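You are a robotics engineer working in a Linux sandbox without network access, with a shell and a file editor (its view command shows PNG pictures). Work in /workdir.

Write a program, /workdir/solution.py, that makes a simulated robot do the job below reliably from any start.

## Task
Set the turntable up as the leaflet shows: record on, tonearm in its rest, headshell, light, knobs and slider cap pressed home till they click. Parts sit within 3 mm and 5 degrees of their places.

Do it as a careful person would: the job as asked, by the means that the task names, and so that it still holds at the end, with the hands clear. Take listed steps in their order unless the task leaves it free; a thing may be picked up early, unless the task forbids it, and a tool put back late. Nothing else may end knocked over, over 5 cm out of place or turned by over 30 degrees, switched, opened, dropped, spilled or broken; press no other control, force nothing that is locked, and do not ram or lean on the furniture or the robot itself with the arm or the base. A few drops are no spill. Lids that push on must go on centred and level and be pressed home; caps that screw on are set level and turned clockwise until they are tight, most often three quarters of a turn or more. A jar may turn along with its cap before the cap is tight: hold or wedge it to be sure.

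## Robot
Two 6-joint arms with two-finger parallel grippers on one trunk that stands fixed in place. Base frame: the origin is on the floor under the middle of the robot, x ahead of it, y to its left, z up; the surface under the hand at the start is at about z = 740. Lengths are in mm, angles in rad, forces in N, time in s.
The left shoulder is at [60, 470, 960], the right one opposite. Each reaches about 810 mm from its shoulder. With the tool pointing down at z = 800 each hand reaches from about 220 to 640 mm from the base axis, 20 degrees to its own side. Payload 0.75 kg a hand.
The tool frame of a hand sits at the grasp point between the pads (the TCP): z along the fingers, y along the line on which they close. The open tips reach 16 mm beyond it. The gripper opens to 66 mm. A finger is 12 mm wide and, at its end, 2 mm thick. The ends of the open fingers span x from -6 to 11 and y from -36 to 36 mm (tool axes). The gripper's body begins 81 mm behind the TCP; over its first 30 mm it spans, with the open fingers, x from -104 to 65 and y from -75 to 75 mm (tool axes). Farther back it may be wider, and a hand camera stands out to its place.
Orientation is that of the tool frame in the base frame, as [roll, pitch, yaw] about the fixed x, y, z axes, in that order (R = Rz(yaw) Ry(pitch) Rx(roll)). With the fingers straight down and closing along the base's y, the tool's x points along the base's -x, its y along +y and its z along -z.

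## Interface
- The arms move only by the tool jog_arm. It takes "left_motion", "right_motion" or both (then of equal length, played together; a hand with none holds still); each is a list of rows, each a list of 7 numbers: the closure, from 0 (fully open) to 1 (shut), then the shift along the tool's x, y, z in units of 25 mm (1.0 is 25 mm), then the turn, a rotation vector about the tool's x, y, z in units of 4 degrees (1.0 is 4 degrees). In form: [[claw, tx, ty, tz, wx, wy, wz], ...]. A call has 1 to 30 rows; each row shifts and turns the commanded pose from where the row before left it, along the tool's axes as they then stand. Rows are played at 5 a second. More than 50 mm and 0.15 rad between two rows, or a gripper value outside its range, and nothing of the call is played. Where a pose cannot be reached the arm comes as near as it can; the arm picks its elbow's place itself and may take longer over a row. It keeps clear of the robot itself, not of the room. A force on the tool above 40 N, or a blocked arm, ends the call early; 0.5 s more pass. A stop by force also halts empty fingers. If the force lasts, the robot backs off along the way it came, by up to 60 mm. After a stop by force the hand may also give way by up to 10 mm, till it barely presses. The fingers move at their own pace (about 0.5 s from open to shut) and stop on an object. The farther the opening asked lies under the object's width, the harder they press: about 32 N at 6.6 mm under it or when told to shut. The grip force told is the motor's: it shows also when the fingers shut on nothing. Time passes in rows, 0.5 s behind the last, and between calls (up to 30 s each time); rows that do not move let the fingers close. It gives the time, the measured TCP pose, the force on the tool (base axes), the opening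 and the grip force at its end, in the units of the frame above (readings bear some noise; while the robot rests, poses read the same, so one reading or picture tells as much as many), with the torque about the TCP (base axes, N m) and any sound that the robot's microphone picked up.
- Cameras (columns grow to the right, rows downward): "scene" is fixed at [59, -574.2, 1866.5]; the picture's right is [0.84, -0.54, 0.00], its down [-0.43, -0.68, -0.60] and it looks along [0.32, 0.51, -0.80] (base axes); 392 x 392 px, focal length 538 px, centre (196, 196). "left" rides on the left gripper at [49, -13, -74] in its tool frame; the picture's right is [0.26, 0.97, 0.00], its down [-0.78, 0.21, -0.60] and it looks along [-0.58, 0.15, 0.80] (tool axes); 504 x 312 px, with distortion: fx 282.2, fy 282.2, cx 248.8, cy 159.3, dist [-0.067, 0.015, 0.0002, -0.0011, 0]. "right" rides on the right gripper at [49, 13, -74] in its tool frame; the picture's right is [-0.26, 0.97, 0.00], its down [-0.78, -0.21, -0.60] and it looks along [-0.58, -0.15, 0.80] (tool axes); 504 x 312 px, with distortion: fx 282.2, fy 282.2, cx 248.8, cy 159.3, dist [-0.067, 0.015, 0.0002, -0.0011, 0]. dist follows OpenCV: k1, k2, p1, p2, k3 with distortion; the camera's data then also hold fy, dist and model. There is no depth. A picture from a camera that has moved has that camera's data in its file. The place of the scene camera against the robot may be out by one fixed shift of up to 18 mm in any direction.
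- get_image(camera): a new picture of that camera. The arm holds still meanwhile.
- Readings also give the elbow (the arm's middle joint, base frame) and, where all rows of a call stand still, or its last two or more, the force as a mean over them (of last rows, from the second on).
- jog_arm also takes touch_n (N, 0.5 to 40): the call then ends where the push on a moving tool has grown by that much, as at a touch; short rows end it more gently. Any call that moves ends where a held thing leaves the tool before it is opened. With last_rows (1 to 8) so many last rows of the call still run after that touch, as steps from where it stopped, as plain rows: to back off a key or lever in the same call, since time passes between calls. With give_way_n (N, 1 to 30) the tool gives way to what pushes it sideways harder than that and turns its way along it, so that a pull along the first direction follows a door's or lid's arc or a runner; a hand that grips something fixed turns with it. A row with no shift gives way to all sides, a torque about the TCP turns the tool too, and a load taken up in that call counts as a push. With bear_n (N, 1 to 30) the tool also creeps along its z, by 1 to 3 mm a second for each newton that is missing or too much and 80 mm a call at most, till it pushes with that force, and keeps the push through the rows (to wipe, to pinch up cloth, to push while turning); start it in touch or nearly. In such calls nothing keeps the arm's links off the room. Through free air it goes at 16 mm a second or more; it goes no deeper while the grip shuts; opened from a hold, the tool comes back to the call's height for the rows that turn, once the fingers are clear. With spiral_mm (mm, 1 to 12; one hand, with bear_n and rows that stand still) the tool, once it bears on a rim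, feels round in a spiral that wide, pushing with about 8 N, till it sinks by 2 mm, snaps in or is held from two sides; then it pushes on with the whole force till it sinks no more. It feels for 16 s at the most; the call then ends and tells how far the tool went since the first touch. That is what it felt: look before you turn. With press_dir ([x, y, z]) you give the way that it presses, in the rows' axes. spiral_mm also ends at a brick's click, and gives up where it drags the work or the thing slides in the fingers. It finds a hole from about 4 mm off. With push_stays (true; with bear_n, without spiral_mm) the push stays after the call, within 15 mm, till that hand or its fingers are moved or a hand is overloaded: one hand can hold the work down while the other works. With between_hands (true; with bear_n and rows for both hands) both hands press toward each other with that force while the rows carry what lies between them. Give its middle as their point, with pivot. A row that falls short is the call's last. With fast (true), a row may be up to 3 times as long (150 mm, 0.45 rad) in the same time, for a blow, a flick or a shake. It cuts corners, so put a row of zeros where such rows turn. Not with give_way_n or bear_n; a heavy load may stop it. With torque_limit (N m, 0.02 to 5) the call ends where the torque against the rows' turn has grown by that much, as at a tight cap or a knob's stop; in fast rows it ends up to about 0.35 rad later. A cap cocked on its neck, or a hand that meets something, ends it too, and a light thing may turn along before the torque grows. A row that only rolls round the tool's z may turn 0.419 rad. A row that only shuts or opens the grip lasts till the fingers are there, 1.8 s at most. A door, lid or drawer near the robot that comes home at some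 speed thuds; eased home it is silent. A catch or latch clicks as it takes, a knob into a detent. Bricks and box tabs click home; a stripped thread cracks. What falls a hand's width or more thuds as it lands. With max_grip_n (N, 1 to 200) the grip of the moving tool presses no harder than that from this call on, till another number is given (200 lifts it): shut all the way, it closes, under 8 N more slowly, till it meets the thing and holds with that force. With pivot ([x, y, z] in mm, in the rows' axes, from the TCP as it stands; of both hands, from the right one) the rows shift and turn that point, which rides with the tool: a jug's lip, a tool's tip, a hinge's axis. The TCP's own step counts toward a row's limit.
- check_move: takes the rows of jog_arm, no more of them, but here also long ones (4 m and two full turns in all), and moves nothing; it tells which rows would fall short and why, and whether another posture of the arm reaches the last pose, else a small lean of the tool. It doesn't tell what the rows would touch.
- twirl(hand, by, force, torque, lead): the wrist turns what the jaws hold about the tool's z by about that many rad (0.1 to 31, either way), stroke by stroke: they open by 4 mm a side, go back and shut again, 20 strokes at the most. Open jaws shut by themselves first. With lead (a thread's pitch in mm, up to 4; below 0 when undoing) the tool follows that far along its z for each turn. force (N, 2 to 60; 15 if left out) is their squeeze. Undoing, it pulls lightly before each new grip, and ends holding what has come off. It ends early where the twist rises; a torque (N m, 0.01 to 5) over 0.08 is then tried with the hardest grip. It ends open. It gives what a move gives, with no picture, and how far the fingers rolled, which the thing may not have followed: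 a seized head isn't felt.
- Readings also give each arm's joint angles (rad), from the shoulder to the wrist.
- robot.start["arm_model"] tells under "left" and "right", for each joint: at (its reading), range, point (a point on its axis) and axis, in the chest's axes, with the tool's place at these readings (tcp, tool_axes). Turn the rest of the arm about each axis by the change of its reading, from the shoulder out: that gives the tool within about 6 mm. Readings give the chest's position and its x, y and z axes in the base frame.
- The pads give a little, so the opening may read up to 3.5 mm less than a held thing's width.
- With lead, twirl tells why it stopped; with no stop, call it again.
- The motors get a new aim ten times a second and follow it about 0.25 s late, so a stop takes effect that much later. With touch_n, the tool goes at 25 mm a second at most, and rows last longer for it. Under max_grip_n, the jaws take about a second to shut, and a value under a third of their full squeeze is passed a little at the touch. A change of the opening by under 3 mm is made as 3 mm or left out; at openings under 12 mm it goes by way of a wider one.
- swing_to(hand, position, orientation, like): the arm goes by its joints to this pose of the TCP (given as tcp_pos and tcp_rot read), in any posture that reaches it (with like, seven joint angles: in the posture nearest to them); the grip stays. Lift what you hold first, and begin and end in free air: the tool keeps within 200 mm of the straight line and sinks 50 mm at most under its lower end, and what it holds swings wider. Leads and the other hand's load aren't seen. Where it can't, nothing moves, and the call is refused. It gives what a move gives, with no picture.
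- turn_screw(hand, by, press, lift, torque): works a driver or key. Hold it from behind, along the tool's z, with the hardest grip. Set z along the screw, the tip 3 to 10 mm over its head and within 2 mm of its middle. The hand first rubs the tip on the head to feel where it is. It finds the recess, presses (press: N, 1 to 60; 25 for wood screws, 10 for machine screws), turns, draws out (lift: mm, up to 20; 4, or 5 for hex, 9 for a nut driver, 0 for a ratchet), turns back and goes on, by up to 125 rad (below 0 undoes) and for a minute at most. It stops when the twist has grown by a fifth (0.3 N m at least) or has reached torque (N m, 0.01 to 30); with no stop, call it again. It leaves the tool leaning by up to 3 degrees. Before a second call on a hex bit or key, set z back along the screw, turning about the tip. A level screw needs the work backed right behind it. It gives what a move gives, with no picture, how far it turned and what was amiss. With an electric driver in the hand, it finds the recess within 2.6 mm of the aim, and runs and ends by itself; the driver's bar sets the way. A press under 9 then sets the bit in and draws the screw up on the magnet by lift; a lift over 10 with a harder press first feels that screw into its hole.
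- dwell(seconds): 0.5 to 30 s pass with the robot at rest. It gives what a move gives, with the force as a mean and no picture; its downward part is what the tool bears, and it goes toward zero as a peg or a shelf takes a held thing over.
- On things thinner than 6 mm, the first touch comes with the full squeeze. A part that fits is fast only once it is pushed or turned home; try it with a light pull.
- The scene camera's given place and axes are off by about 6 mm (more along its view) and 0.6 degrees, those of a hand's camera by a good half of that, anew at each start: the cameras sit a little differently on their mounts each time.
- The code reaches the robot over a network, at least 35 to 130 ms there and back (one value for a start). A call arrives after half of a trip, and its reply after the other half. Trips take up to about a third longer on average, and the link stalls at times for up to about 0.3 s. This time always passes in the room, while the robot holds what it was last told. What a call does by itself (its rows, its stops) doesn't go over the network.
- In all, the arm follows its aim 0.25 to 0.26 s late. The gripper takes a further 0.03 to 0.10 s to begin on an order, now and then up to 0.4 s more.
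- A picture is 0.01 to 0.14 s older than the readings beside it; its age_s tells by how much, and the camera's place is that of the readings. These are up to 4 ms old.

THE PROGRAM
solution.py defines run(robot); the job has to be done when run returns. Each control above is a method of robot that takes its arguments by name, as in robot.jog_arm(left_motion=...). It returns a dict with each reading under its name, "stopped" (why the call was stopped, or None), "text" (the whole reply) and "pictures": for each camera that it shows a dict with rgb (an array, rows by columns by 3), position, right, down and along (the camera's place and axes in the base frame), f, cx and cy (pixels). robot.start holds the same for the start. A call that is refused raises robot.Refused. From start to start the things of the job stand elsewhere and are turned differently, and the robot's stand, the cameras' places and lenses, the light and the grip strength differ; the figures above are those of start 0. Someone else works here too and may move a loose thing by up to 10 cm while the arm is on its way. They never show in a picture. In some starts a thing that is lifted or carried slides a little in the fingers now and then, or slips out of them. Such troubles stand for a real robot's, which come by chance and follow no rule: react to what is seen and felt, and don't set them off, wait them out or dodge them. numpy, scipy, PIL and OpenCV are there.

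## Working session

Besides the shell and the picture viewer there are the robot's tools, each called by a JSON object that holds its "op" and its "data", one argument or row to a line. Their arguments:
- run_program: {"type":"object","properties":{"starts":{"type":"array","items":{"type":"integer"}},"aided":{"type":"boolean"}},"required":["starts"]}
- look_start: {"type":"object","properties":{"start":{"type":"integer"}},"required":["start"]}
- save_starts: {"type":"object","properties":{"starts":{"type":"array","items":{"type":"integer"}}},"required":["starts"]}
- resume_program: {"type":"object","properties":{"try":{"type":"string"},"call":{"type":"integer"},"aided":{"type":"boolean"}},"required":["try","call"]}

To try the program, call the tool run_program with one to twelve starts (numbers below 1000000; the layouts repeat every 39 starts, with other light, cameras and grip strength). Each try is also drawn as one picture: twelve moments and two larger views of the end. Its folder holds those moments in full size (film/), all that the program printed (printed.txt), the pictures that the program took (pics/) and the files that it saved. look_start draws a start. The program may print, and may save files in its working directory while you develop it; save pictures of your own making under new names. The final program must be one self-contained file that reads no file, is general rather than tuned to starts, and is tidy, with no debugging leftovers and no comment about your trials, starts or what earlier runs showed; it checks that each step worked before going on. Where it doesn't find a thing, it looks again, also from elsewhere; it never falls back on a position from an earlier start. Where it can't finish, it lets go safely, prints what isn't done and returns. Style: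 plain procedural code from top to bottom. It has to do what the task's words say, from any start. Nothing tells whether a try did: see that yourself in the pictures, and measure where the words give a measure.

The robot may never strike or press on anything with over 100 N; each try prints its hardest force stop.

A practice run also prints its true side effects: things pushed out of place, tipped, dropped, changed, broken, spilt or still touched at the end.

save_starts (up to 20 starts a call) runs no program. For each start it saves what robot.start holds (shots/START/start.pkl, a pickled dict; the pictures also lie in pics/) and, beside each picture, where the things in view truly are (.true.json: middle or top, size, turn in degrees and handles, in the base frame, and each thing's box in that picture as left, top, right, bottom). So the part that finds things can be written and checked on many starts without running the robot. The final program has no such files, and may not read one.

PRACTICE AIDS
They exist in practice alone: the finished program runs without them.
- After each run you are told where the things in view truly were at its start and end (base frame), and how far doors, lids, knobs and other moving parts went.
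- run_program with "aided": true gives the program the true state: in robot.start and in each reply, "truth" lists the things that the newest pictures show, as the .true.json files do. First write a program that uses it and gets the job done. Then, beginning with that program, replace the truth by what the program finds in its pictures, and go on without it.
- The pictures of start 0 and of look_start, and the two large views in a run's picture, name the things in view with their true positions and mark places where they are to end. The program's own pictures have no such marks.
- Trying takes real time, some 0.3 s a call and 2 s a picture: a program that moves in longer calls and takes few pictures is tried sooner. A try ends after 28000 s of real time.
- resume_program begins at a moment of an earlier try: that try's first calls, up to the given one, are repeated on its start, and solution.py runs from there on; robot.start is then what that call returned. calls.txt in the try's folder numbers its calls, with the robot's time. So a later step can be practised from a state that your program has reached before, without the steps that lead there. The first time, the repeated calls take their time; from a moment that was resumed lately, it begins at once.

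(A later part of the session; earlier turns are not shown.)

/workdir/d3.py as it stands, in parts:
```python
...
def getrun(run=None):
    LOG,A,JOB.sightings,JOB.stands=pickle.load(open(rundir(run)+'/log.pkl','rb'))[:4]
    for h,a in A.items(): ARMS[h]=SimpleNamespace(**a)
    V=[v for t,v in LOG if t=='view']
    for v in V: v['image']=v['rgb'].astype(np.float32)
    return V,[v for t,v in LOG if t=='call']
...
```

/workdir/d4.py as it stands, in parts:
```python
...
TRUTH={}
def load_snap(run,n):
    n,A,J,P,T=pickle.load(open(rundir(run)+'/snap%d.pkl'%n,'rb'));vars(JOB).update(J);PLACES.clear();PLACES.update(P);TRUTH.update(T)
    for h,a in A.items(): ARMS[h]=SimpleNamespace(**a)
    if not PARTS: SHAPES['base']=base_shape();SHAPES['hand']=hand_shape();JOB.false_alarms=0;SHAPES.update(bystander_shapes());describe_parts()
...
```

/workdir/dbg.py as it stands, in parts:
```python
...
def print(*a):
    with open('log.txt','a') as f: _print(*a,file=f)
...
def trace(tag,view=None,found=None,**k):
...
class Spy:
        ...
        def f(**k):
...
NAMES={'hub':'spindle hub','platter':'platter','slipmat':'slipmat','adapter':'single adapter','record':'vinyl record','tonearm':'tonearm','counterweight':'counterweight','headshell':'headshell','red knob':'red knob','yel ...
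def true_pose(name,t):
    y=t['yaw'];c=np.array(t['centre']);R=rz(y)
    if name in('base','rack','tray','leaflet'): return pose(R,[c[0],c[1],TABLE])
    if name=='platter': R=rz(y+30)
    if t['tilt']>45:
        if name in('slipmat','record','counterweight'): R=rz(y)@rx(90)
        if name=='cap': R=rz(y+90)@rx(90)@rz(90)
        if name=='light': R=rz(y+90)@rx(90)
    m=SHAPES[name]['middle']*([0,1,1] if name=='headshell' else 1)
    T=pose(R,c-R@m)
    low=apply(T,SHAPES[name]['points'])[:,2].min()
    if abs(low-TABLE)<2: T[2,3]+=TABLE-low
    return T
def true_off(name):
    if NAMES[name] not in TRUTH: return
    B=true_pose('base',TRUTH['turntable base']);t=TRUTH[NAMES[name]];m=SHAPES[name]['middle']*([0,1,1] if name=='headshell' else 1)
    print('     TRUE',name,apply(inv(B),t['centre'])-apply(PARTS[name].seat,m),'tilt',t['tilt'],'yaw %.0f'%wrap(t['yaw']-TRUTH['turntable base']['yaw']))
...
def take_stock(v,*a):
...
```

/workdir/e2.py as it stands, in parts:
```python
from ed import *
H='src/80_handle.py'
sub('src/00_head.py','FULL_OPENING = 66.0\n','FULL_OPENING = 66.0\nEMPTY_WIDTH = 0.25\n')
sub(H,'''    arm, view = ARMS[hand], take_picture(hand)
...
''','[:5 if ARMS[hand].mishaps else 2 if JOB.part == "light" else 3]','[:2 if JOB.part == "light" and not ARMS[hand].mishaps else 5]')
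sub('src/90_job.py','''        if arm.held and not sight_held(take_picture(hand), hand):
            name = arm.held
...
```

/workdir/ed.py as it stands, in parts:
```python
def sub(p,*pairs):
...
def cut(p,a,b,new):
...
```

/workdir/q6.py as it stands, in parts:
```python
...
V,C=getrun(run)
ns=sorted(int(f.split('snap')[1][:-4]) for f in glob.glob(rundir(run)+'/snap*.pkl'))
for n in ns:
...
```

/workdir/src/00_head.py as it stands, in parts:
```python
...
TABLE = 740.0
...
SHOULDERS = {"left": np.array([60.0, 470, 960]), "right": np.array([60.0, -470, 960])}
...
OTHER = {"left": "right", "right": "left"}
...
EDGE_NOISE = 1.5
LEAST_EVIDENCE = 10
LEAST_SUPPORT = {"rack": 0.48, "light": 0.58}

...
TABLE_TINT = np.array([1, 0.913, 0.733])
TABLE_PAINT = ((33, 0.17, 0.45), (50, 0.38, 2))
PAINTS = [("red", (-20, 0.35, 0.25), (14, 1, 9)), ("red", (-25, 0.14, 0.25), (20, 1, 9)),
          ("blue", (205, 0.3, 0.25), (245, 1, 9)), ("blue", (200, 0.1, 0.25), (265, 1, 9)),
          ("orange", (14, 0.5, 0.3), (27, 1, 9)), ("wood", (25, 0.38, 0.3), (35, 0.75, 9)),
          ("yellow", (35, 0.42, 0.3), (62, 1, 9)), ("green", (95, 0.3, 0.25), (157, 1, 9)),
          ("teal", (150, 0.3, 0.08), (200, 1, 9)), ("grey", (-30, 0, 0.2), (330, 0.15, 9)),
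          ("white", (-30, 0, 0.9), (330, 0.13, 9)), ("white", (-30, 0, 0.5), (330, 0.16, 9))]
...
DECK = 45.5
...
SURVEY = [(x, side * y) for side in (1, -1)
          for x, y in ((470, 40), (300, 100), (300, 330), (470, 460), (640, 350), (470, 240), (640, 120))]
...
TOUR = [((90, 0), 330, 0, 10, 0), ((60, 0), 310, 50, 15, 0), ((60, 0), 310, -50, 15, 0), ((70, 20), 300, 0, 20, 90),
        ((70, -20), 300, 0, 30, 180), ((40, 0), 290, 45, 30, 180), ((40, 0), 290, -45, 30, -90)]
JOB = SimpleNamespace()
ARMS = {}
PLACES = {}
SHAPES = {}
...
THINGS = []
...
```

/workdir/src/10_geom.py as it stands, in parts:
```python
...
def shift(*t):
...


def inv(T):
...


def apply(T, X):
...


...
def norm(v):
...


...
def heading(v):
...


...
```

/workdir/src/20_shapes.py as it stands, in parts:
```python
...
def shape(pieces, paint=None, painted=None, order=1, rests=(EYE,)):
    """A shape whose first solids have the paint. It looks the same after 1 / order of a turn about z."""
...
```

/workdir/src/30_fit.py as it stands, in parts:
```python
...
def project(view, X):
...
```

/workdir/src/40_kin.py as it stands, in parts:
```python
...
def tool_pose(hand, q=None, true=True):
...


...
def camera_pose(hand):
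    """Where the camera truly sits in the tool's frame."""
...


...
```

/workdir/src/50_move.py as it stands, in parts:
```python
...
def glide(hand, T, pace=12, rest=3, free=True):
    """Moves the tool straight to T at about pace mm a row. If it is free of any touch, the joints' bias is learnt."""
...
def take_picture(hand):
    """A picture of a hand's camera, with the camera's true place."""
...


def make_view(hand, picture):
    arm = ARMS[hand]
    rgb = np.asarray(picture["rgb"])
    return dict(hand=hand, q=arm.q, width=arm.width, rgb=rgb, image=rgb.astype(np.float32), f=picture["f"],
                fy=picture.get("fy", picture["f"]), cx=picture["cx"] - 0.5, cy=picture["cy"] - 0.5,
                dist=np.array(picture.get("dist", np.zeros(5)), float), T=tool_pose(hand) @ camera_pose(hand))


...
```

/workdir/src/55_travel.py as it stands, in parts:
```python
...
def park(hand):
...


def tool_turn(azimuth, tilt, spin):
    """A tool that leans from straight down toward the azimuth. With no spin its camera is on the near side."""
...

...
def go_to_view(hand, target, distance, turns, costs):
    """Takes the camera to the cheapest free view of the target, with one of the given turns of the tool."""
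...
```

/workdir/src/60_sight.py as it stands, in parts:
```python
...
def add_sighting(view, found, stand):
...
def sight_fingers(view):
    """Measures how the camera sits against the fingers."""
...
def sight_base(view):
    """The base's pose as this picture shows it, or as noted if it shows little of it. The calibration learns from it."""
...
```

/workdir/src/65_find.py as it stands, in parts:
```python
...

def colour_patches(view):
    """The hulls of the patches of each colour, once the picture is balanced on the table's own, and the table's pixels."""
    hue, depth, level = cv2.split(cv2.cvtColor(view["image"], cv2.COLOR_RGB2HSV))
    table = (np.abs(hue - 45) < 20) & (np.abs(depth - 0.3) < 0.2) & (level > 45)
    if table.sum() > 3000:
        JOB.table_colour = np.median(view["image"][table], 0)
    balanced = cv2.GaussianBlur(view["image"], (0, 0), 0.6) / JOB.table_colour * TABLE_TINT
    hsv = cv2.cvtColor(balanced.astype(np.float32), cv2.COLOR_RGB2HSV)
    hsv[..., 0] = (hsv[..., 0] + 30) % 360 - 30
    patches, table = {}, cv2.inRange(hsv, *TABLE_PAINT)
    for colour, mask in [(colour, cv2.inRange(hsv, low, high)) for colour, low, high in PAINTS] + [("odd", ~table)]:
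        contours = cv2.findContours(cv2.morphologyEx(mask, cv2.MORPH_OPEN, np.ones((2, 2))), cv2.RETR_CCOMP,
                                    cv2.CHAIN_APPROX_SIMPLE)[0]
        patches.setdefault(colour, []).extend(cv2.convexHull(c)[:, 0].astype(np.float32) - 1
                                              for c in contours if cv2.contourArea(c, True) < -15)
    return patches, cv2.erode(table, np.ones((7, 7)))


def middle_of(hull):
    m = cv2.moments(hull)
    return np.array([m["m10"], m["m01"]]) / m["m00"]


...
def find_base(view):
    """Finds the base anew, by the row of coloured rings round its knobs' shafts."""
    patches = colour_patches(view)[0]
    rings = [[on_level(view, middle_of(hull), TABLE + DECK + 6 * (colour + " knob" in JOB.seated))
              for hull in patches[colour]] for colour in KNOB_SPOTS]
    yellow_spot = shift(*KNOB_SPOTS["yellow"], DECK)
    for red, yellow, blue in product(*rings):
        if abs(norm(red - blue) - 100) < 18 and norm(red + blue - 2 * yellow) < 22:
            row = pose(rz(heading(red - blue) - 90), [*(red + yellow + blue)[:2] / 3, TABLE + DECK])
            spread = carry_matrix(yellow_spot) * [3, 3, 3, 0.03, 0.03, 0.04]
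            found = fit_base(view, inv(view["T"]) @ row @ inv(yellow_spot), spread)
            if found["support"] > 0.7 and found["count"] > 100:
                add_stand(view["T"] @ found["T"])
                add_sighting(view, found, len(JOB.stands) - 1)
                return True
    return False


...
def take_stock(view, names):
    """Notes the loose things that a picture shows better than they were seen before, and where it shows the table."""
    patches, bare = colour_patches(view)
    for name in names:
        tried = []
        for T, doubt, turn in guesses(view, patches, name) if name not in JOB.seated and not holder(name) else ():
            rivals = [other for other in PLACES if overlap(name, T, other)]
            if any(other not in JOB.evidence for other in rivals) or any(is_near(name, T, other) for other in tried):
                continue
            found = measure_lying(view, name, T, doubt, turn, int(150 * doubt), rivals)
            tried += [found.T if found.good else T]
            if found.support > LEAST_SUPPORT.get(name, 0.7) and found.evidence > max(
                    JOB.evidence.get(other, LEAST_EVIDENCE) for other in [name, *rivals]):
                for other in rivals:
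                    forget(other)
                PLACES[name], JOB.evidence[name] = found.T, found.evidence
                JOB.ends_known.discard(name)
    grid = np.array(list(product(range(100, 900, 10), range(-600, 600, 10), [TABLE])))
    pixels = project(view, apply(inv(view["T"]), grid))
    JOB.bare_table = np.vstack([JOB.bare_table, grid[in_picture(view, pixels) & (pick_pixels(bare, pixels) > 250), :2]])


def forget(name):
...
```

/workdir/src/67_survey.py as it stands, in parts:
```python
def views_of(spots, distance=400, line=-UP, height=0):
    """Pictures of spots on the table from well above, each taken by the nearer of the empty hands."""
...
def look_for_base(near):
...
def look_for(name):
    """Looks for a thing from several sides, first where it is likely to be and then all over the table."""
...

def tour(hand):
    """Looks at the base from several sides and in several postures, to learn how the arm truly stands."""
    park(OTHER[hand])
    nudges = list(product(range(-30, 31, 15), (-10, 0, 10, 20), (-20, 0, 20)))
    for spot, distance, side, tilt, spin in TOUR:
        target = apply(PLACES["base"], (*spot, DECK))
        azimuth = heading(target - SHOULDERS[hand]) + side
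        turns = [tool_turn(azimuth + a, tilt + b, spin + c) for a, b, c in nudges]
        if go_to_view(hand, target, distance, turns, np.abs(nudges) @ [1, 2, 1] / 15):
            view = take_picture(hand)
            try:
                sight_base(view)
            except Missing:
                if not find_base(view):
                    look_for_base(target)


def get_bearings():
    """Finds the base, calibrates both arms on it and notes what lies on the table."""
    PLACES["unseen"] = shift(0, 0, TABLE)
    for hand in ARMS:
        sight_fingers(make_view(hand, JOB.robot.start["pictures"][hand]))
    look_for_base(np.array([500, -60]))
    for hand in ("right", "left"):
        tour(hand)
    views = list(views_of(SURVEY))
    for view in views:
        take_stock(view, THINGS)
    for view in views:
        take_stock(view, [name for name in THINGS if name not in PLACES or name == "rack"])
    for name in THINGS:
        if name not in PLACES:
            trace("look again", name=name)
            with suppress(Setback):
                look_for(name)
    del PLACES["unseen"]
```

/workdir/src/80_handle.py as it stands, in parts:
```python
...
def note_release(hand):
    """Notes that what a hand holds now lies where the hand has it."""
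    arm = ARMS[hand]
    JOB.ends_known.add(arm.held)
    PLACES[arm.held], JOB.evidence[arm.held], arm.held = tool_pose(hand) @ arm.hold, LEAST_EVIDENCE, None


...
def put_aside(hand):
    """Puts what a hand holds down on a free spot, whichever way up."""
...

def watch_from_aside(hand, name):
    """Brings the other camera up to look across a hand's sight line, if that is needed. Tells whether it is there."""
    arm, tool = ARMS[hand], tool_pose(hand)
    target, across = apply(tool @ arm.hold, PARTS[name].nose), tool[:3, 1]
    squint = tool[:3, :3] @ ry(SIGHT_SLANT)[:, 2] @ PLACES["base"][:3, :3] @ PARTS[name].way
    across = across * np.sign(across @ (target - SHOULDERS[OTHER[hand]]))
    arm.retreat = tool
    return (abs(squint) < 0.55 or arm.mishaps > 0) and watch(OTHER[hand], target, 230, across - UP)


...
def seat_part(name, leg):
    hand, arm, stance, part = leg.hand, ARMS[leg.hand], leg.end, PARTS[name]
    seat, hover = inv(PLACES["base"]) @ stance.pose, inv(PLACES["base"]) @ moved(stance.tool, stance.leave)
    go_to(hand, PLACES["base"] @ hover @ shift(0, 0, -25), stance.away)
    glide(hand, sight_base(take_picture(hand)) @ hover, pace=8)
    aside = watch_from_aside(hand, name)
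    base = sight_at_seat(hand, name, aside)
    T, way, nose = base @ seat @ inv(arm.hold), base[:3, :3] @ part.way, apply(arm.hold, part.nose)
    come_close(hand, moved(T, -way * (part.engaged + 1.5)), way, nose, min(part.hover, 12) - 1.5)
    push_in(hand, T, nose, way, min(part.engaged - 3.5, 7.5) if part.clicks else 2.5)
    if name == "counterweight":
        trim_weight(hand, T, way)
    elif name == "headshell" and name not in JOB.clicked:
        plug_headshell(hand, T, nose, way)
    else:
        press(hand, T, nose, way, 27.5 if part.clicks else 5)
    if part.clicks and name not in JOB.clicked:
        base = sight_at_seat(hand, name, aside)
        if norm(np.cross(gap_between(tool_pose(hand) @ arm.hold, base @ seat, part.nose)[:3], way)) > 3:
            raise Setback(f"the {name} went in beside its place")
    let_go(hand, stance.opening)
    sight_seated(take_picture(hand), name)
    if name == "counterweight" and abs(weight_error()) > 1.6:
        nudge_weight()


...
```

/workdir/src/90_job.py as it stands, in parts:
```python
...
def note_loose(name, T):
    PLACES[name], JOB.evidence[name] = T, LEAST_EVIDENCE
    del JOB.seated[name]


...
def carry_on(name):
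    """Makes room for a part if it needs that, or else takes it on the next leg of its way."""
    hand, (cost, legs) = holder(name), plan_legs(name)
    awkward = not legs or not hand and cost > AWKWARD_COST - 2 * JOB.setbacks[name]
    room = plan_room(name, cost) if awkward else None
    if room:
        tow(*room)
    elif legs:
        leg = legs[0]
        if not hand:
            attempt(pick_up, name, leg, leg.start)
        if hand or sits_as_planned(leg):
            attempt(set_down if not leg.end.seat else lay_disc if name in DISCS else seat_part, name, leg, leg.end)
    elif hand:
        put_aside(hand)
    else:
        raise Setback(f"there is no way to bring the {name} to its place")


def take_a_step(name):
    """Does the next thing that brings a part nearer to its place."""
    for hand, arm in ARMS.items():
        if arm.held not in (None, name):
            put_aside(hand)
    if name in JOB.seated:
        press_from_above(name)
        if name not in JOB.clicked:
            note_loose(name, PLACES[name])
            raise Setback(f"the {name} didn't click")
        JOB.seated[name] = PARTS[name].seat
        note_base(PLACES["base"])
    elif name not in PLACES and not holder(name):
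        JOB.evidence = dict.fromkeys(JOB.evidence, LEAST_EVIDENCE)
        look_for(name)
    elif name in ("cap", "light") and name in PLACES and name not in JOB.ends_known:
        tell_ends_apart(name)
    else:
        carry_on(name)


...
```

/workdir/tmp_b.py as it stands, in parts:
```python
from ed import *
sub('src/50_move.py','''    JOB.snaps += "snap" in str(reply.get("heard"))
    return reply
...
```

```bash
cd /workdir && cat > e1.py <<'E'
from ed import *
sub('src/00_head.py','LEAST_EVIDENCE = 10\n','')
sub('src/80_handle.py','tool_pose(hand) @ arm.hold, LEAST_EVIDENCE, None','tool_pose(hand) @ arm.hold, 0, None')
sub('src/90_job.py','= T, LEAST_EVIDENCE','= T, 0','dict.fromkeys(JOB.evidence, LEAST_EVIDENCE)','dict.fromkeys(JOB.evidence, 0)')
sub('src/65_find.py','''            if found.support > LEAST_SUPPORT.get(name, 0.7) and found.evidence > max(
                    JOB.evidence.get(other, LEAST_EVIDENCE) for other in [name, *rivals]):
''','''            to_beat = [JOB.evidence.get(other, 0) for other in [name, *rivals]]
            least = np.clip(SHAPES[name]["radius"] / 3, 10, 22)
            if found.support > LEAST_SUPPORT.get(name, 0.7) and found.evidence > max(least, *to_beat):
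''')
cut('src/65_find.py','def colour_patches(view):','def middle_of(','''def base_mask(view):
    """The pixels that the base covers where it is noted."""
    mask = np.zeros(view["rgb"].shape[:2], np.uint8)
    if "base" in PLACES:
        body = SHAPES["base"]["edges"]["mid"][SHAPES["base"]["edges"]["piece"] == 0]
        X = apply(inv(view["T"]) @ PLACES["base"], body)
        pixels = project(view, X[norm(X[:, :2]) < 2 * X[:, 2]]).astype(np.int32)
        if len(pixels):
            cv2.fillConvexPoly(mask, cv2.convexHull(pixels), 255)
    return cv2.dilate(mask, np.ones((7, 7)))


def colour_patches(view):
    """The hulls of each colour's patches, whole and cut off at the base's outline, and the pixels of bare table."""
    hue, depth, level = cv2.split(cv2.cvtColor(view["image"], cv2.COLOR_RGB2HSV))
    table = (np.abs(hue - 45) < 20) & (np.abs(depth - 0.3) < 0.2) & (level > 45)
    if table.sum() > 3000:
        JOB.table_colour = np.median(view["image"][table], 0)
    balanced = cv2.GaussianBlur(view["image"], (0, 0), 0.6) / JOB.table_colour * TABLE_TINT
    hsv = cv2.cvtColor(balanced.astype(np.float32), cv2.COLOR_RGB2HSV)
    hsv[..., 0] = (hsv[..., 0] + 30) % 360 - 30
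    patches, table, off_base = {}, cv2.inRange(hsv, *TABLE_PAINT), ~base_mask(view)
    for colour, mask in [(colour, cv2.inRange(hsv, low, high)) for colour, low, high in PAINTS] + [("odd", ~table)]:
        mask = cv2.morphologyEx(mask, cv2.MORPH_OPEN, np.ones((2, 2)))
        hulls = [cv2.convexHull(contour)[:, 0].astype(np.float32) - 1 for pixels in (mask, mask & off_base)
                 for contour in cv2.findContours(pixels, cv2.RETR_CCOMP, cv2.CHAIN_APPROX_SIMPLE)[0]
                 if cv2.contourArea(contour, True) < -15]
        patches.setdefault(colour, []).extend({hull.tobytes(): hull for hull in hulls}.values())
    return patches, cv2.erode(table, np.ones((7, 7)))


''')
cut('src/67_survey.py','def tour(hand):',None,'''def tour(hand):
    """Pictures of the base from several sides and in several postures, which teach how the arm truly stands."""
    park(OTHER[hand])
    nudges = list(product(range(-30, 31, 15), (-10, 0, 10, 20), (-20, 0, 20)))
    for spot, distance, side, tilt, spin in TOUR:
        target = apply(PLACES["base"], (*spot, DECK))
        azimuth = heading(target - SHOULDERS[hand]) + side
        turns = [tool_turn(azimuth + a, tilt + b, spin + c) for a, b, c in nudges]
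        if go_to_view(hand, target, distance, turns, np.abs(nudges) @ [1, 2, 1] / 15):
            view = take_picture(hand)
            try:
                sight_base(view)
            except Missing:
                if not find_base(view):
                    look_for_base(target)
            yield view


def get_bearings():
    """Finds the base, calibrates both arms on it and notes what lies on the table."""
    PLACES["unseen"] = shift(0, 0, TABLE)
    for hand in ARMS:
        sight_fingers(make_view(hand, JOB.robot.start["pictures"][hand]))
    look_for_base(np.array([500, -60]))
    views = [*tour("right"), *tour("left")]
    for view in views:
        view["T"] = tool_pose(view["hand"], view["q"]) @ camera_pose(view["hand"])
    survey = list(views_of(SURVEY))
    for view in survey:
        take_stock(view, THINGS)
    for view in survey + views:
        take_stock(view, [name for name in THINGS if name not in PLACES or name == "rack"])
    for name in THINGS:
        if name not in PLACES:
            trace("look again", name=name)
            with suppress(Setback):
                look_for(name)
    del PLACES["unseen"]


''')
sub('src/60_sight.py','''                add_sighting(view, found, len(JOB.stands) - 1)
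            return view["T"] @ found["T"]
''','''                add_sighting(view, found, len(JOB.stands) - 1)
            view["shows_base"] = True
            return view["T"] @ found["T"]
''')
sub('src/50_move.py','T=tool_pose(hand) @ camera_pose(hand))','T=tool_pose(hand) @ camera_pose(hand),\n                shows_base=False)')
sub('src/80_handle.py','''    glide(hand, sight_base(take_picture(hand)) @ hover, pace=8)
''','''    glide(hand, check_base(hand) @ hover, pace=8)
''','''def watch_from_aside(hand, name):''','''def check_base(hand):
    """The base's pose, as seen by the hand that brings a part or, if that sees too little of it, by the other one."""
    view = take_picture(hand)
    base = sight_base(view)
    if view["shows_base"]:
        return base
    ARMS[hand].retreat = tool_pose(hand)
    for view in views_of(apply(PLACES["base"], [(110, 0, 0), (-110, 0, 0)])[:, :2], 320):
        sight_base(view)
        if view["shows_base"]:
            break
    return PLACES["base"]


def watch_from_aside(hand, name):''')
sub('src/90_job.py','''    elif hand:
        put_aside(hand)
    else:
''','''    elif hand:
        put_aside(hand)
    else:
        forget(name)
''')
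E
python e1.py && ./mk.sh && cat > s9.py <<'E'
from d4 import *
import sys,glob,time
src=open('dbg.py').read();exec(src[src.index('def true_pose'):src.index('def true_off')])
for d in sys.argv[1:]:
    run=str(int(d.split('/')[1][:3]))+'_'+d.split('start')[1]
    V,C=getrun(run)
    n=sorted(int(f.split('snap')[1][:-4]) for f in glob.glob(d+'/snap*.pkl'))[0]
    TRUTH.clear();load_snap(run,n);old=dict(PLACES);B=PLACES['base'];PLACES.clear();PLACES['base']=B;JOB.evidence={};JOB.bare_table=np.zeros((0,2))
    V=[v for v in V if v['n']<=n and v['i']>1]
    k=max(i for i,v in enumerate(V[:16]) if any(t=='base' for t,_ in v['fits']))+1
    views,survey=V[1:k],[v for v in V[k:] if not v['fits']]
    for view in views: view["T"] = tool_pose(view["hand"], view["q"]) @ camera_pose(view["hand"])
    t=time.process_time()
    for v in survey: take_stock(v,THINGS);v.pop('slopes',None)
    first=[k for k in THINGS if k not in PLACES]
    for v in survey+views: take_stock(v,[name for name in THINGS if name not in PLACES or name == "rack"]);v.pop('slopes',None)
    o=[]
    for k in THINGS:
        if k not in PLACES: o.append('NO '+k);continue
        if NAMES[k] not in TRUTH: continue
        e=norm(apply(PLACES[k],SHAPES[k]['middle'])-TRUTH[NAMES[k]]['centre'])
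        if e>16: o.append('WRONG %s %.0f ev %.0f'%(k,e,JOB.evidence[k]))
        elif JOB.evidence[k]<1.4*np.clip(SHAPES[k]['radius']/3,10,22): o.append('weak %s %.0f'%(k,JOB.evidence[k]))
    print(run,len(survey),'%.0fs'%(time.process_time()-t),'first',first,o,flush=True)
E
ls -d runs/04[123]_* > /tmp/l.txt; (head -18 /tmp/l.txt | xargs python s9.py > /tmp/a.txt 2>&1 &  tail -18 /tmp/l.txt | xargs python s9.py > /tmp/b.txt 2>&1; wait); cat /tmp/a.txt /tmp/b.txt
```

```text
Still running in the background as job /tmp/bash_jobs.1000/985b0fda5e6a (pid 11767).
```

```bash
cd /workdir && cat /tmp/a.txt /tmp/b.txt; echo; grep -vE 'v[0-9]+ support' runs/043_start209/log.txt | sed -n '/SNAP.*tonearm/,/SNAP.*red knob/p' | cut -c1-150
```

```text
41_117 14 44s first ['record'] ['weak record 28']
41_122 14 42s first [] []
41_127 14 37s first ['slipmat', 'record', 'rack'] ['NO slipmat', 'NO record', 'NO rack', 'weak leaflet 29']
41_128 14 43s first [] ['WRONG rack 17 ev 82']
41_131 14 46s first ['record'] []
41_138 14 46s first [] []
41_141 14 53s first ['slipmat'] []
41_142 14 44s first [] []
41_144 14 52s first ['slipmat', 'rack'] []
41_147 14 54s first [] []
41_152 14 42s first ['record'] []
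41_182 14 46s first [] []
42_200 14 37s first [] []
42_201 14 53s first [] []
42_202 14 48s first [] []
42_203 14 39s first [] []
42_204 14 48s first [] ['WRONG leaflet 71 ev 26']
42_205 14 41s first [] []
43_127 14 42s first ['record'] ['NO record', 'weak leaflet 27']
43_152 14 41s first ['leaflet'] ['WRONG record 18 ev 28', 'WRONG leaflet 135 ev 25']
43_206 14 47s first ['slipmat'] ['WRONG record 17 ev 112', 'WRONG rack 18 ev 83']
43_207 14 50s first [] ['weak leaflet 31']
43_208 14 56s first [] []
43_209 14 54s first ['record'] []

SNAP 266 tonearm
 266  430 PLAN tonearm 7.6 R30/30(cam above)
 277  448 settled miss [0.3 0.3 -0.6 -0.1 -0.2 -0.0]
 278  450 shut width 26.4 wanted 28 miss [0.3 0.3 -0.7 -0.2 -0.2 -0.1]
 280  452 hold change [-0.7 -0.1 1.6 0.1 1.8 -0.8]
 281  454 swing refused q [0.4 0.5 1.3 0.3 1.6 0.7] to [1.1 1.1 0.5 -0.6 1.6 -1.6]
 289  478 hold change [-1.0 -1.0 3.1 3.5 -6.2 -2.3]
 289  478 SETBACK why Setback('a pose is out of reach')
 290  481 SETBACK why Setback('a pose is out of reach')
 291  481 hold change [0.0 0.1 0.1 0.6 -0.9 0.4]
 291  481 PLAN tonearm 2.1 R36/36(cam above)+R15/15(cam above)
 295  487 hold change [-0.9 0.0 0.6 -1.8 -1.4 -1.5]
 297  490 down miss [-0.1 -0.6 1.4 0.0 0.0 -0.1]
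 301  497 PLAN tonearm 1.4 R15/15(cam above)
 308  506 settled miss [-0.3 0.3 0.4 0.1 -0.1 0.4]
 309  507 shut width 27.1 wanted 28 miss [-0.1 0.7 1.0 0.1 0.0 0.2]
 311  509 hold change [0.4 -0.5 -0.2 0.2 -0.4 0.3]
 317  517 hold change [-0.2 0.1 -0.1 0.5 0.4 0.2]
 327  530 close miss [-0.4 0.4 1.2 0.2 0.2 0.1]
 329  534 in left 1.4 miss [-0.4 0.2 -1.4 0.2 -0.1 0.2]
 331  537 press n 5.0 left 0.6 miss [-0.8 0.6 -0.6 -0.1 0.3 0.2] force [3.8 6.6 10.5]
 335  543 result off [0.5 1.9 -6.1] tilt 3.6
     TRUE tonearm [-0.55  0.5  -0.85] tilt 90 yaw -1
SNAP 335 counterweight
 335  543 PLAN counterweight 0.6 R7/12(cam below)
 344  556 settled miss [-0.4 0.5 -0.6 0.0 -0.0 -0.5]
 345  557 shut width 27.1 wanted 28 miss [0.2 0.7 -0.6 0.1 -0.2 -0.5]
 347  559 hold change [0.2 -0.7 0.4 0.1 1.5 -0.2]
 353  565 hold change [-0.2 0.0 0.1 0.1 0.6 0.5]
 353  565 host change [-0.2 0.1 -0.3 -0.2 0.1 -0.3]
 356  570 close miss [0.7 -0.1 0.5 0.2 -0.2 -0.2]
 358  573 stuck goal 21.1 left 26.9 miss [0.0 -2.0 0.1 0.3 -0.6 -0.5]
 360  581 stuck goal 11.8 left 14.6 miss [0.0 -1.0 -0.4 0.1 -0.1 0.0]
     MOVED 360 tonearm [-1.  1.  4.] turn 2 tilt 88
     MOVED 361 tonearm [ 1. -1. -4.] turn -2 tilt 90
 362  590 in left 0.1 miss [0.1 -0.7 0.0 -0.1 -0.0 0.2]
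 363  590 hold change [-0.0 -0.0 0.0 -0.0 0.3 0.5]
 363  590 host change [0.2 0.3 -0.4 -0.3 0.2 -0.7]
 363  590 trim left -0.1
 367  596 result off [0.2 1.1 -0.0] tilt 0.7
     TRUE counterweight [ 0.37 -0.01 -1.3 ] tilt 91 yaw -180
SNAP 367 headshell
 367  596 PLAN headshell 17.6 R15/15(cam above)+L37/37(cam below)
 374  607 settled miss [-0.1 0.1 1.0 0.2 -0.3 0.2]
 375  608 shut width 16.7 wanted 18 miss [-0.0 -0.5 0.9 0.0 -0.3 0.2]
 377  610 hold change [0.0 0.3 -0.4 -0.9 1.1 -0.1]
 381  614 hold change [-0.2 -0.1 0.2 0.1 -0.7 -0.0]
 383  618 down miss [-1.4 -1.4 -1.3 -0.2 0.6 -0.3]
 387  624 PLAN headshell 16.4 L45/45(cam below)
 396  638 settled miss [0.6 0.8 -0.4 0.2 -0.1 -0.2]
 397  640 shut width 16.7 wanted 18 miss [1.7 1.6 -0.5 0.4 -0.2 0.1]
 399  642 hold change [-0.6 -1.6 -0.1 0.2 -0.3 0.4]
 405  650 hold change [0.5 0.2 -0.3 -0.5 0.8 -0.7]
 405  650 host change [0.1 0.1 -0.0 -1.5 0.4 -0.5]
 411  659 close miss [-1.3 0.0 0.2 -0.2 0.2 -0.4]
 412  660 stuck goal 6.8 left 10.0 miss [-0.0 -4.6 3.5 -0.6 -0.2 -0.6]
 414  669 stuck goal 4.1 left 10.0 miss [0.0 -5.0 1.9 -0.3 -0.0 -0.2]
 416  677 stuck goal 4.0 left 9.9 miss [0.1 -5.6 0.7 -0.1 0.1 -0.4]
 418  685 stuck goal 4.0 left 9.7 miss [0.0 -3.7 0.7 -0.4 0.1 -0.2]
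 420  694 stuck goal 3.8 left 9.8 miss [0.1 -4.6 0.3 -0.2 0.2 -0.3]
 422  702 stuck goal 3.8 left 9.7 miss [0.0 -4.3 1.0 -0.2 0.2 -0.5]
 422  702 SETBACK why Setback("the part doesn't go in")
 425  706 hold change [-0.0 -0.2 0.2 0.1 -0.2 0.6]
 425  706 PLAN headshell 16.3 L46/46(cam below)
 436  718 hold change [0.0 0.1 -0.0 0.0 -0.0 -0.3]
 436  718 aside change [0.5 -0.0 -0.3 -0.4 0.6 -0.0]
 436  718 host change [0.3 0.2 0.0 -1.7 1.1 0.3]
 439  723 close miss [-0.3 -0.5 -0.3 -0.2 0.1 0.0]
 440  725 stuck goal 5.8 left 9.8 miss [0.2 -3.3 -2.0 -0.2 0.4 -0.2]
 442  734 in left 6.5 miss [-6.3 -2.2 -4.3 0.5 0.9 -0.3]
 455  751 close miss [0.0 -0.2 0.6 0.0 0.2 -0.4]
 463  764 press n 17.5 left 2.3 miss [-1.3 -0.4 -2.3 -0.2 0.2 0.1] force [5.3 5.9 17.5]
 474  775 press n 27.5 left 3.9 miss [-3.9 1.0 -0.7 0.1 0.1 0.1] force [4.5 7.0 1.5]
 477  780 SETBACK why Setback("the headshell didn't click")
 478  782 SETBACK why Setback('the hand was stopped')
 479  782 hold change [-0.2 -0.0 0.1 -0.5 -2.1 1.1]
 479  782 PLAN headshell 21.2 L44/44(cam below)+L45/45(cam below)
 479  782 swing refused q [0.7 1.0 0.9 -1.0 0.8 1.4] to [0.7 0.1 2.6 0.2 -0.6 -0.1]
 486  812 hold change [1.9 0.0 1.6 0.0 0.2 -0.6]
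 488  815 down miss [-0.2 0.4 -0.4 0.3 0.4 0.1]
 492  821 PLAN headshell 19.7 L45/45(cam below)
 492  821 PLAN headshell inf 
 492  821 PLAN headshell 6.7 L30/30(cam above)
 492  821 PLAN headshell 3.8 L30/30(cam above)
 492  821 PLAN headshell 3.6 L30/30(cam above)
 492  821 PLAN headshell 4.4 L30/30(cam above)
 492  821 PLAN headshell 6.2 L38/37(cam below)+R30/30(cam above)
 492  821 PLAN headshell 6.4 L8/7(cam above)+R30/30(cam above)
 492  821 PLAN headshell 23.2 L0/0(cam above)+R45/45(cam below)
 503  844 settled miss [-0.2 -0.2 -0.5 0.0 0.0 0.0]
 504  845 shut width 5.7 wanted 5.9 miss [0.1 -0.5 -0.5 -0.0 -0.0 0.0]
 505  846 tow done 0.9 n 2.5 miss [0.1 0.1 -0.1 1.0 0.8 -0.0] force [13.1 -15.0 -6.8]
 506  848 tow done 8.4 n 2.5 miss [0.7 0.7 -0.1 0.7 0.4 0.1] force [11.5 -13.8 -8.4]
 507  849 tow done 19.3 n 2.5 miss [1.4 1.4 -0.2 0.5 0.3 0.1] force [12.2 -15.7 -7.3]
 508  850 tow done 27.2 n 2.5 miss [1.4 1.4 -0.2 0.5 0.2 0.1] force [11.9 -15.9 -7.5]
 509  852 tow done 33.5 n 2.5 miss [1.4 1.4 -0.2 0.6 0.3 0.1] force [12.0 -15.8 -6.9]
 510  853 tow done 42.1 n 2.5 miss [1.4 1.4 -0.3 0.7 0.3 0.1] force [11.8 -15.5 -6.8]
 511  855 tow done 50.9 n 2.5 miss [1.3 1.3 -0.2 0.6 0.3 0.1] force [11.9 -15.8 -7.3]
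 512  856 tow done 59.7 n 2.5 miss [1.5 1.5 -0.1 0.5 0.2 0.2] force [11.6 -14.6 -7.2]
 513  857 tow done 68.8 n 2.5 miss [1.5 1.5 -0.2 0.5 0.3 0.3] force [11.8 -15.1 -7.8]
 514  859 tow done 78.3 n 2.5 miss [1.3 1.3 -0.4 0.5 0.3 0.2] force [11.7 -14.7 -7.9]
 515  860 tow done 86.3 n 2.5 miss [1.2 1.2 -0.5 0.6 0.4 0.2] force [11.6 -15.1 -7.7]
 516  862 tow done 94.9 n 2.5 miss [1.3 1.3 -0.2 0.5 0.2 0.2] force [11.0 -14.8 -7.7]
 523  872 towed thing base wanted [-28.0 27.6 0.0] way [-22.7 29.6 0.0] turn 3.0
 523  872 PLAN headshell 3.7 L30/30(cam above)
 533  887 settled miss [-0.4 0.3 0.4 -0.1 -0.0 -0.0]
 534  888 shut width 16.7 wanted 18 miss [-0.4 0.3 0.4 -0.1 -0.0 -0.0]
 536  890 hold change [-1.2 0.2 0.5 0.3 2.8 -0.3]
 536  890 swing refused q [0.7 0.3 2.4 0.6 -0.2 2.6] to [0.8 0.1 1.7 0.0 0.4 0.3]
 539  908 swing refused q [0.8 0.1 1.7 0.0 0.4 0.3] to [0.9 0.9 1.0 -0.6 1.0 -2.0]
 550  936 hold change [0.4 -0.0 -0.3 -0.3 -1.7 -0.2]
 550  936 aside change [0.1 0.0 -0.7 -0.0 1.3 0.2]
 550  936 host change [0.1 0.3 -0.1 -2.1 0.4 0.5]
 552  940 close miss [-0.7 0.0 0.2 -0.0 0.1 -0.5]
 553  942 stuck goal 6.2 left 9.5 miss [0.1 -0.5 -1.3 0.1 0.3 -0.2]
 554  948 in left 6.2 miss [-6.4 2.0 -1.0 -0.1 -0.1 0.6]
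 557  954 swing refused q [0.8 0.4 1.5 -0.1 1.1 -2.9] to [0.8 0.7 1.2 -0.1 1.1 -2.9]
 562  962 close miss [-0.3 0.3 0.4 0.0 0.2 -0.0]
 570  975 press n 17.5 left 1.5 miss [-0.1 -0.4 -1.5 -0.2 -0.1 -0.0] force [2.6 3.1 21.8]
     call 574 jog_arm heard: snap snap
 574  981 press n 12.5 left 0.6 miss [-0.8 1.5 2.3 -0.2 -0.4 0.2] force [12.8 -1.6 -0.9]
 581  993 result off [-0.8 -0.7 -2.7] tilt 2.2
 581  993 swing refused q [1.0 0.8 1.1 -0.6 1.0 -1.9] to [1.0 0.8 1.1 -0.6 1.0 -1.9]
 582  995 swing refused q [1.0 0.8 1.1 -0.6 1.0 -1.9] to [0.7 0.4 1.5 -0.3 0.7 -2.1]
 589 1008 over name counterweight off [0.3 -0.3 -0.1]
     TRUE headshell [-0.69 -1.02 -0.83] tilt 91 yaw 0
SNAP 589 red knob
```

```bash
cd /workdir && sed -n '/SNAP.*light/,$p' runs/043_start209/log.txt | cut -c1-220 | head -50; echo; grep -B12 -A12 "call 431" runs/043_start211/log.txt | cut -c1-200; echo;  grep -B8 -A5 "hand was stopped" runs/043_start214/log.txt | cut -c1-200; grep -B3 -A3 "no clear way" runs/043_start127/log.txt | cut -c1-200
```

```text
SNAP 778 light
 782 1339 light v129 support 0.79 count 106 surprise 1.0
 782 1339 light v129 support 0.56 count 103 surprise 1.7
 785 1343 light v130 support 0.84 count 90 surprise 1.5
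 785 1343 light v130 support 0.54 count 102 surprise 1.1
 785 1343 ends votes [81.0 30.4]
 785 1343 PLAN light 3.8 R37/52(cam below)
 792 1353 light v131 support 0.82 count 112 surprise 3.2
     call 800 jog_arm stopped in row 3 (right hand): the force on the tool passed its limit at 45 N (the readings are from after the stop); the commanded pose is now the me 
 800 1364 SETBACK why Setback('the hand was stopped')
 802 1369 PLAN light 4.2 R45/45(cam above)
 805 1374 light v132 support 0.87 count 109 surprise 1.4
 807 1378 settled miss [-0.8 -0.1 0.4 0.1 -0.0 -0.2]
 808 1380 shut width 12.1 wanted 13.7 miss [-0.9 0.2 0.8 0.1 0.1 -0.0]
 810 1382 light v133 support 0.91 count 84 surprise 1.1
 810 1382 hold change [-0.3 0.6 0.0 -0.1 -0.4 0.1]
 814 1388 base v134 support 0.92 count 253 surprise 1.3
 816 1390 light v135 support 0.78 count 85 surprise 0.9
 816 1390 hold change [-0.4 0.1 0.3 -0.3 0.9 -0.2]
 816 1390 base v135 support 0.90 count 246 surprise 0.6
 820 1396 close miss [-0.4 -0.2 0.4 0.3 0.2 -0.1]
 821 1398 stuck goal 6.1 left 9.9 miss [-0.3 -0.6 0.0 0.1 0.2 -0.2]
 823 1406 in left 7.3 miss [-0.5 -0.8 -7.3 -0.3 0.1 0.0]
     call 827 jog_arm heard: snap snap
 827 1412 press n 12.5 left 0.1 miss [0.2 0.4 -0.1 0.3 -0.2 0.0] force [1.9 2.2 10.7]
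 831 1418 base v136 support 0.92 count 271 surprise 1.0
 831 1418 light v136 support 0.90 count 104 surprise 0.5
 831 1418 result off [0.4 -0.1 -0.7] tilt 0.3
     TRUE light [ 0.09 -0.49 -0.3 ] tilt 0 yaw 144
 835 1424 base v137 support 0.85 count 285 surprise 1.2
 835 1424 headshell v137 support 0.90 count 102 surprise 1.4
 835 1424 over name headshell off [-0.9 -0.8 -1.9] turn 1.1
 838 1426 base v138 support 0.95 count 310 surprise 0.4
 838 1426 counterweight v138 support 0.93 count 55 surprise 0.8
 838 1426 over name counterweight off [0.2 -0.2 -0.0]
The turntable is set up.
END
     TRUE hub [-0.35 -0.48 -0.25] tilt 0 yaw -44
     TRUE platter [-0.35 -0.48  0.  ] tilt 0 yaw 113
     TRUE slipmat [-0.28  0.51  0.5 ] tilt 180 yaw 145
     TRUE adapter [-0.35 -0.48  0.5 ] tilt 0 yaw 145
     TRUE record [-0.28  0.51  0.5 ] tilt 0 yaw -75
     TRUE tonearm [-1.11  0.59 -0.85] tilt 90 yaw 0
     TRUE counterweight [-0.48 -0.82 -0.3 ] tilt 90 yaw -180
     TRUE headshell [-0.62 -0.02 -0.83] tilt 91 yaw 0
     TRUE red knob [-0.64  0.43 -0.4 ] tilt 0 yaw -62
     TRUE yellow knob [-0.14  0.27 -0.4 ] tilt 0 yaw -153
     TRUE blue knob [-0.63  0.19 -0.4 ] tilt 0 yaw -167
     TRUE cap [-0.27  0.03 -0.5 ] tilt 0 yaw 2
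     TRUE light [ 0.09 -0.49 -0.3 ] tilt 0 yaw 144

 409  674 close miss [0.8 -0.3 1.6 -0.0 0.0 0.4]
 410  676 stuck goal 4.7 left 9.6 miss [-0.0 -2.1 1.9 0.3 0.2 -0.2]
 412  684 stuck goal 3.4 left 9.2 miss [0.0 -2.2 0.4 0.3 0.6 -0.2]
 414  693 stuck goal 3.4 left 9.3 miss [0.0 -2.9 0.8 0.3 0.6 -0.2]
 416  701 stuck goal 3.4 left 9.4 miss [0.0 -2.4 -0.5 0.5 0.8 -0.0]
 418  710 stuck goal 3.3 left 9.1 miss [0.0 -2.2 -0.3 0.5 0.7 -0.0]
 420  718 stuck goal 3.3 left 9.1 miss [-0.0 -3.0 2.0 0.4 0.5 -0.2]
 420  718 SETBACK why Setback("the part doesn't go in")
 423  722 headshell v78 support 0.92 count 125 surprise 1.4
 423  722 hold change [0.2 -0.2 1.2 -0.2 0.6 -0.6]
 423  722 PLAN headshell 6.1 L29/29(cam above)
 427  725 base v79 support 0.89 count 221 surprise 0.7
     call 431 swing_to stopped (right hand): the force on the tool passed its limit at 40 N (the readings are from after the stop); the commanded pose is now the measured on 
     call 434 swing_to stopped (right hand): the arm was blocked; the commanded pose is now the measured one 
     call 436 swing_to stopped (right hand): the force on the tool passed its limit at 40 N (the readings are from after the stop); the commanded pose is now the measured on 
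 442  758 base v80 support 0.93 count 94 surprise 0.6
 443  758 headshell v81 support 0.91 count 127 surprise 0.3
 443  758 hold change [0.0 -0.0 0.1 -0.3 -0.4 -0.2]
 443  758 base v81 support 0.84 count 204 surprise 0.6
 443  758 headshell v80 support 0.84 count 66 surprise 0.5
 443  758 aside change [0.2 -0.0 -0.6 -0.2 0.6 0.0]
 443  758 tonearm v81 support 0.95 count 86 surprise 2.4
 443  758 host change [0.1 0.5 0.2 -1.5 0.2 0.6]
 455  774 close miss [0.3 0.8 -2.3 0.3 0.3 -0.1]
 456  776 stuck goal 5.2 left 9.0 miss [-0.0 -0.1 1.6 0.6 0.5 -0.4]

 237  369 result off [0.0 0.1 -0.3] tilt 1.5
     TRUE adapter [-0.22 -0.12  0.5 ] tilt 0 yaw -107
SNAP 237 record
 237  369 PLAN record 3.4 L1/84(cam below)
 242  376 record v54 support 0.69 count 113 surprise 0.3
 249  387 settled miss [1.0 0.2 0.4 0.0 -0.2 0.3]
 250  388 shut width 1.0 wanted 2 miss [0.1 0.4 -1.2 0.1 -0.1 0.3]
     call 251 jog_arm stopped in row 8 (left hand): the held thing left the tool; the commanded pose is now the measured one 
 251  391 SETBACK why Setback('the hand was stopped')
 256  396 base v55 support 1.00 count 17 surprise 0.3
 256  396 PLAN record 3.4 L1/84(cam below)
 260  404 record v56 support 0.92 count 132 surprise 1.2
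 263  409 settled miss [0.1 -0.2 -0.4 -0.2 -0.2 -0.0]
 264  411 shut width 0.7 wanted 2 miss [-0.9 -0.3 0.1 -0.1 0.0 0.3]
     TRUE counterweight [ 0.02  0.37 -1.3 ] tilt 88 yaw -1
SNAP 403 headshell
 403  703 PLAN headshell 1.4 R15/15(cam below)
 406  708 SETBACK why Setback('no clear way for the arm')
 406  708 PLAN headshell 3.4 R15/15(cam below)
 406  708 SETBACK why Setback('no clear way for the arm')
 411  715 base v72 support 0.94 count 357 surprise 0.7
 411  715 tonearm v72 support 0.70 count 181 surprise 1.2
 411  715 over name tonearm off [0.7 0.4 -0.1] turn 2.4
```

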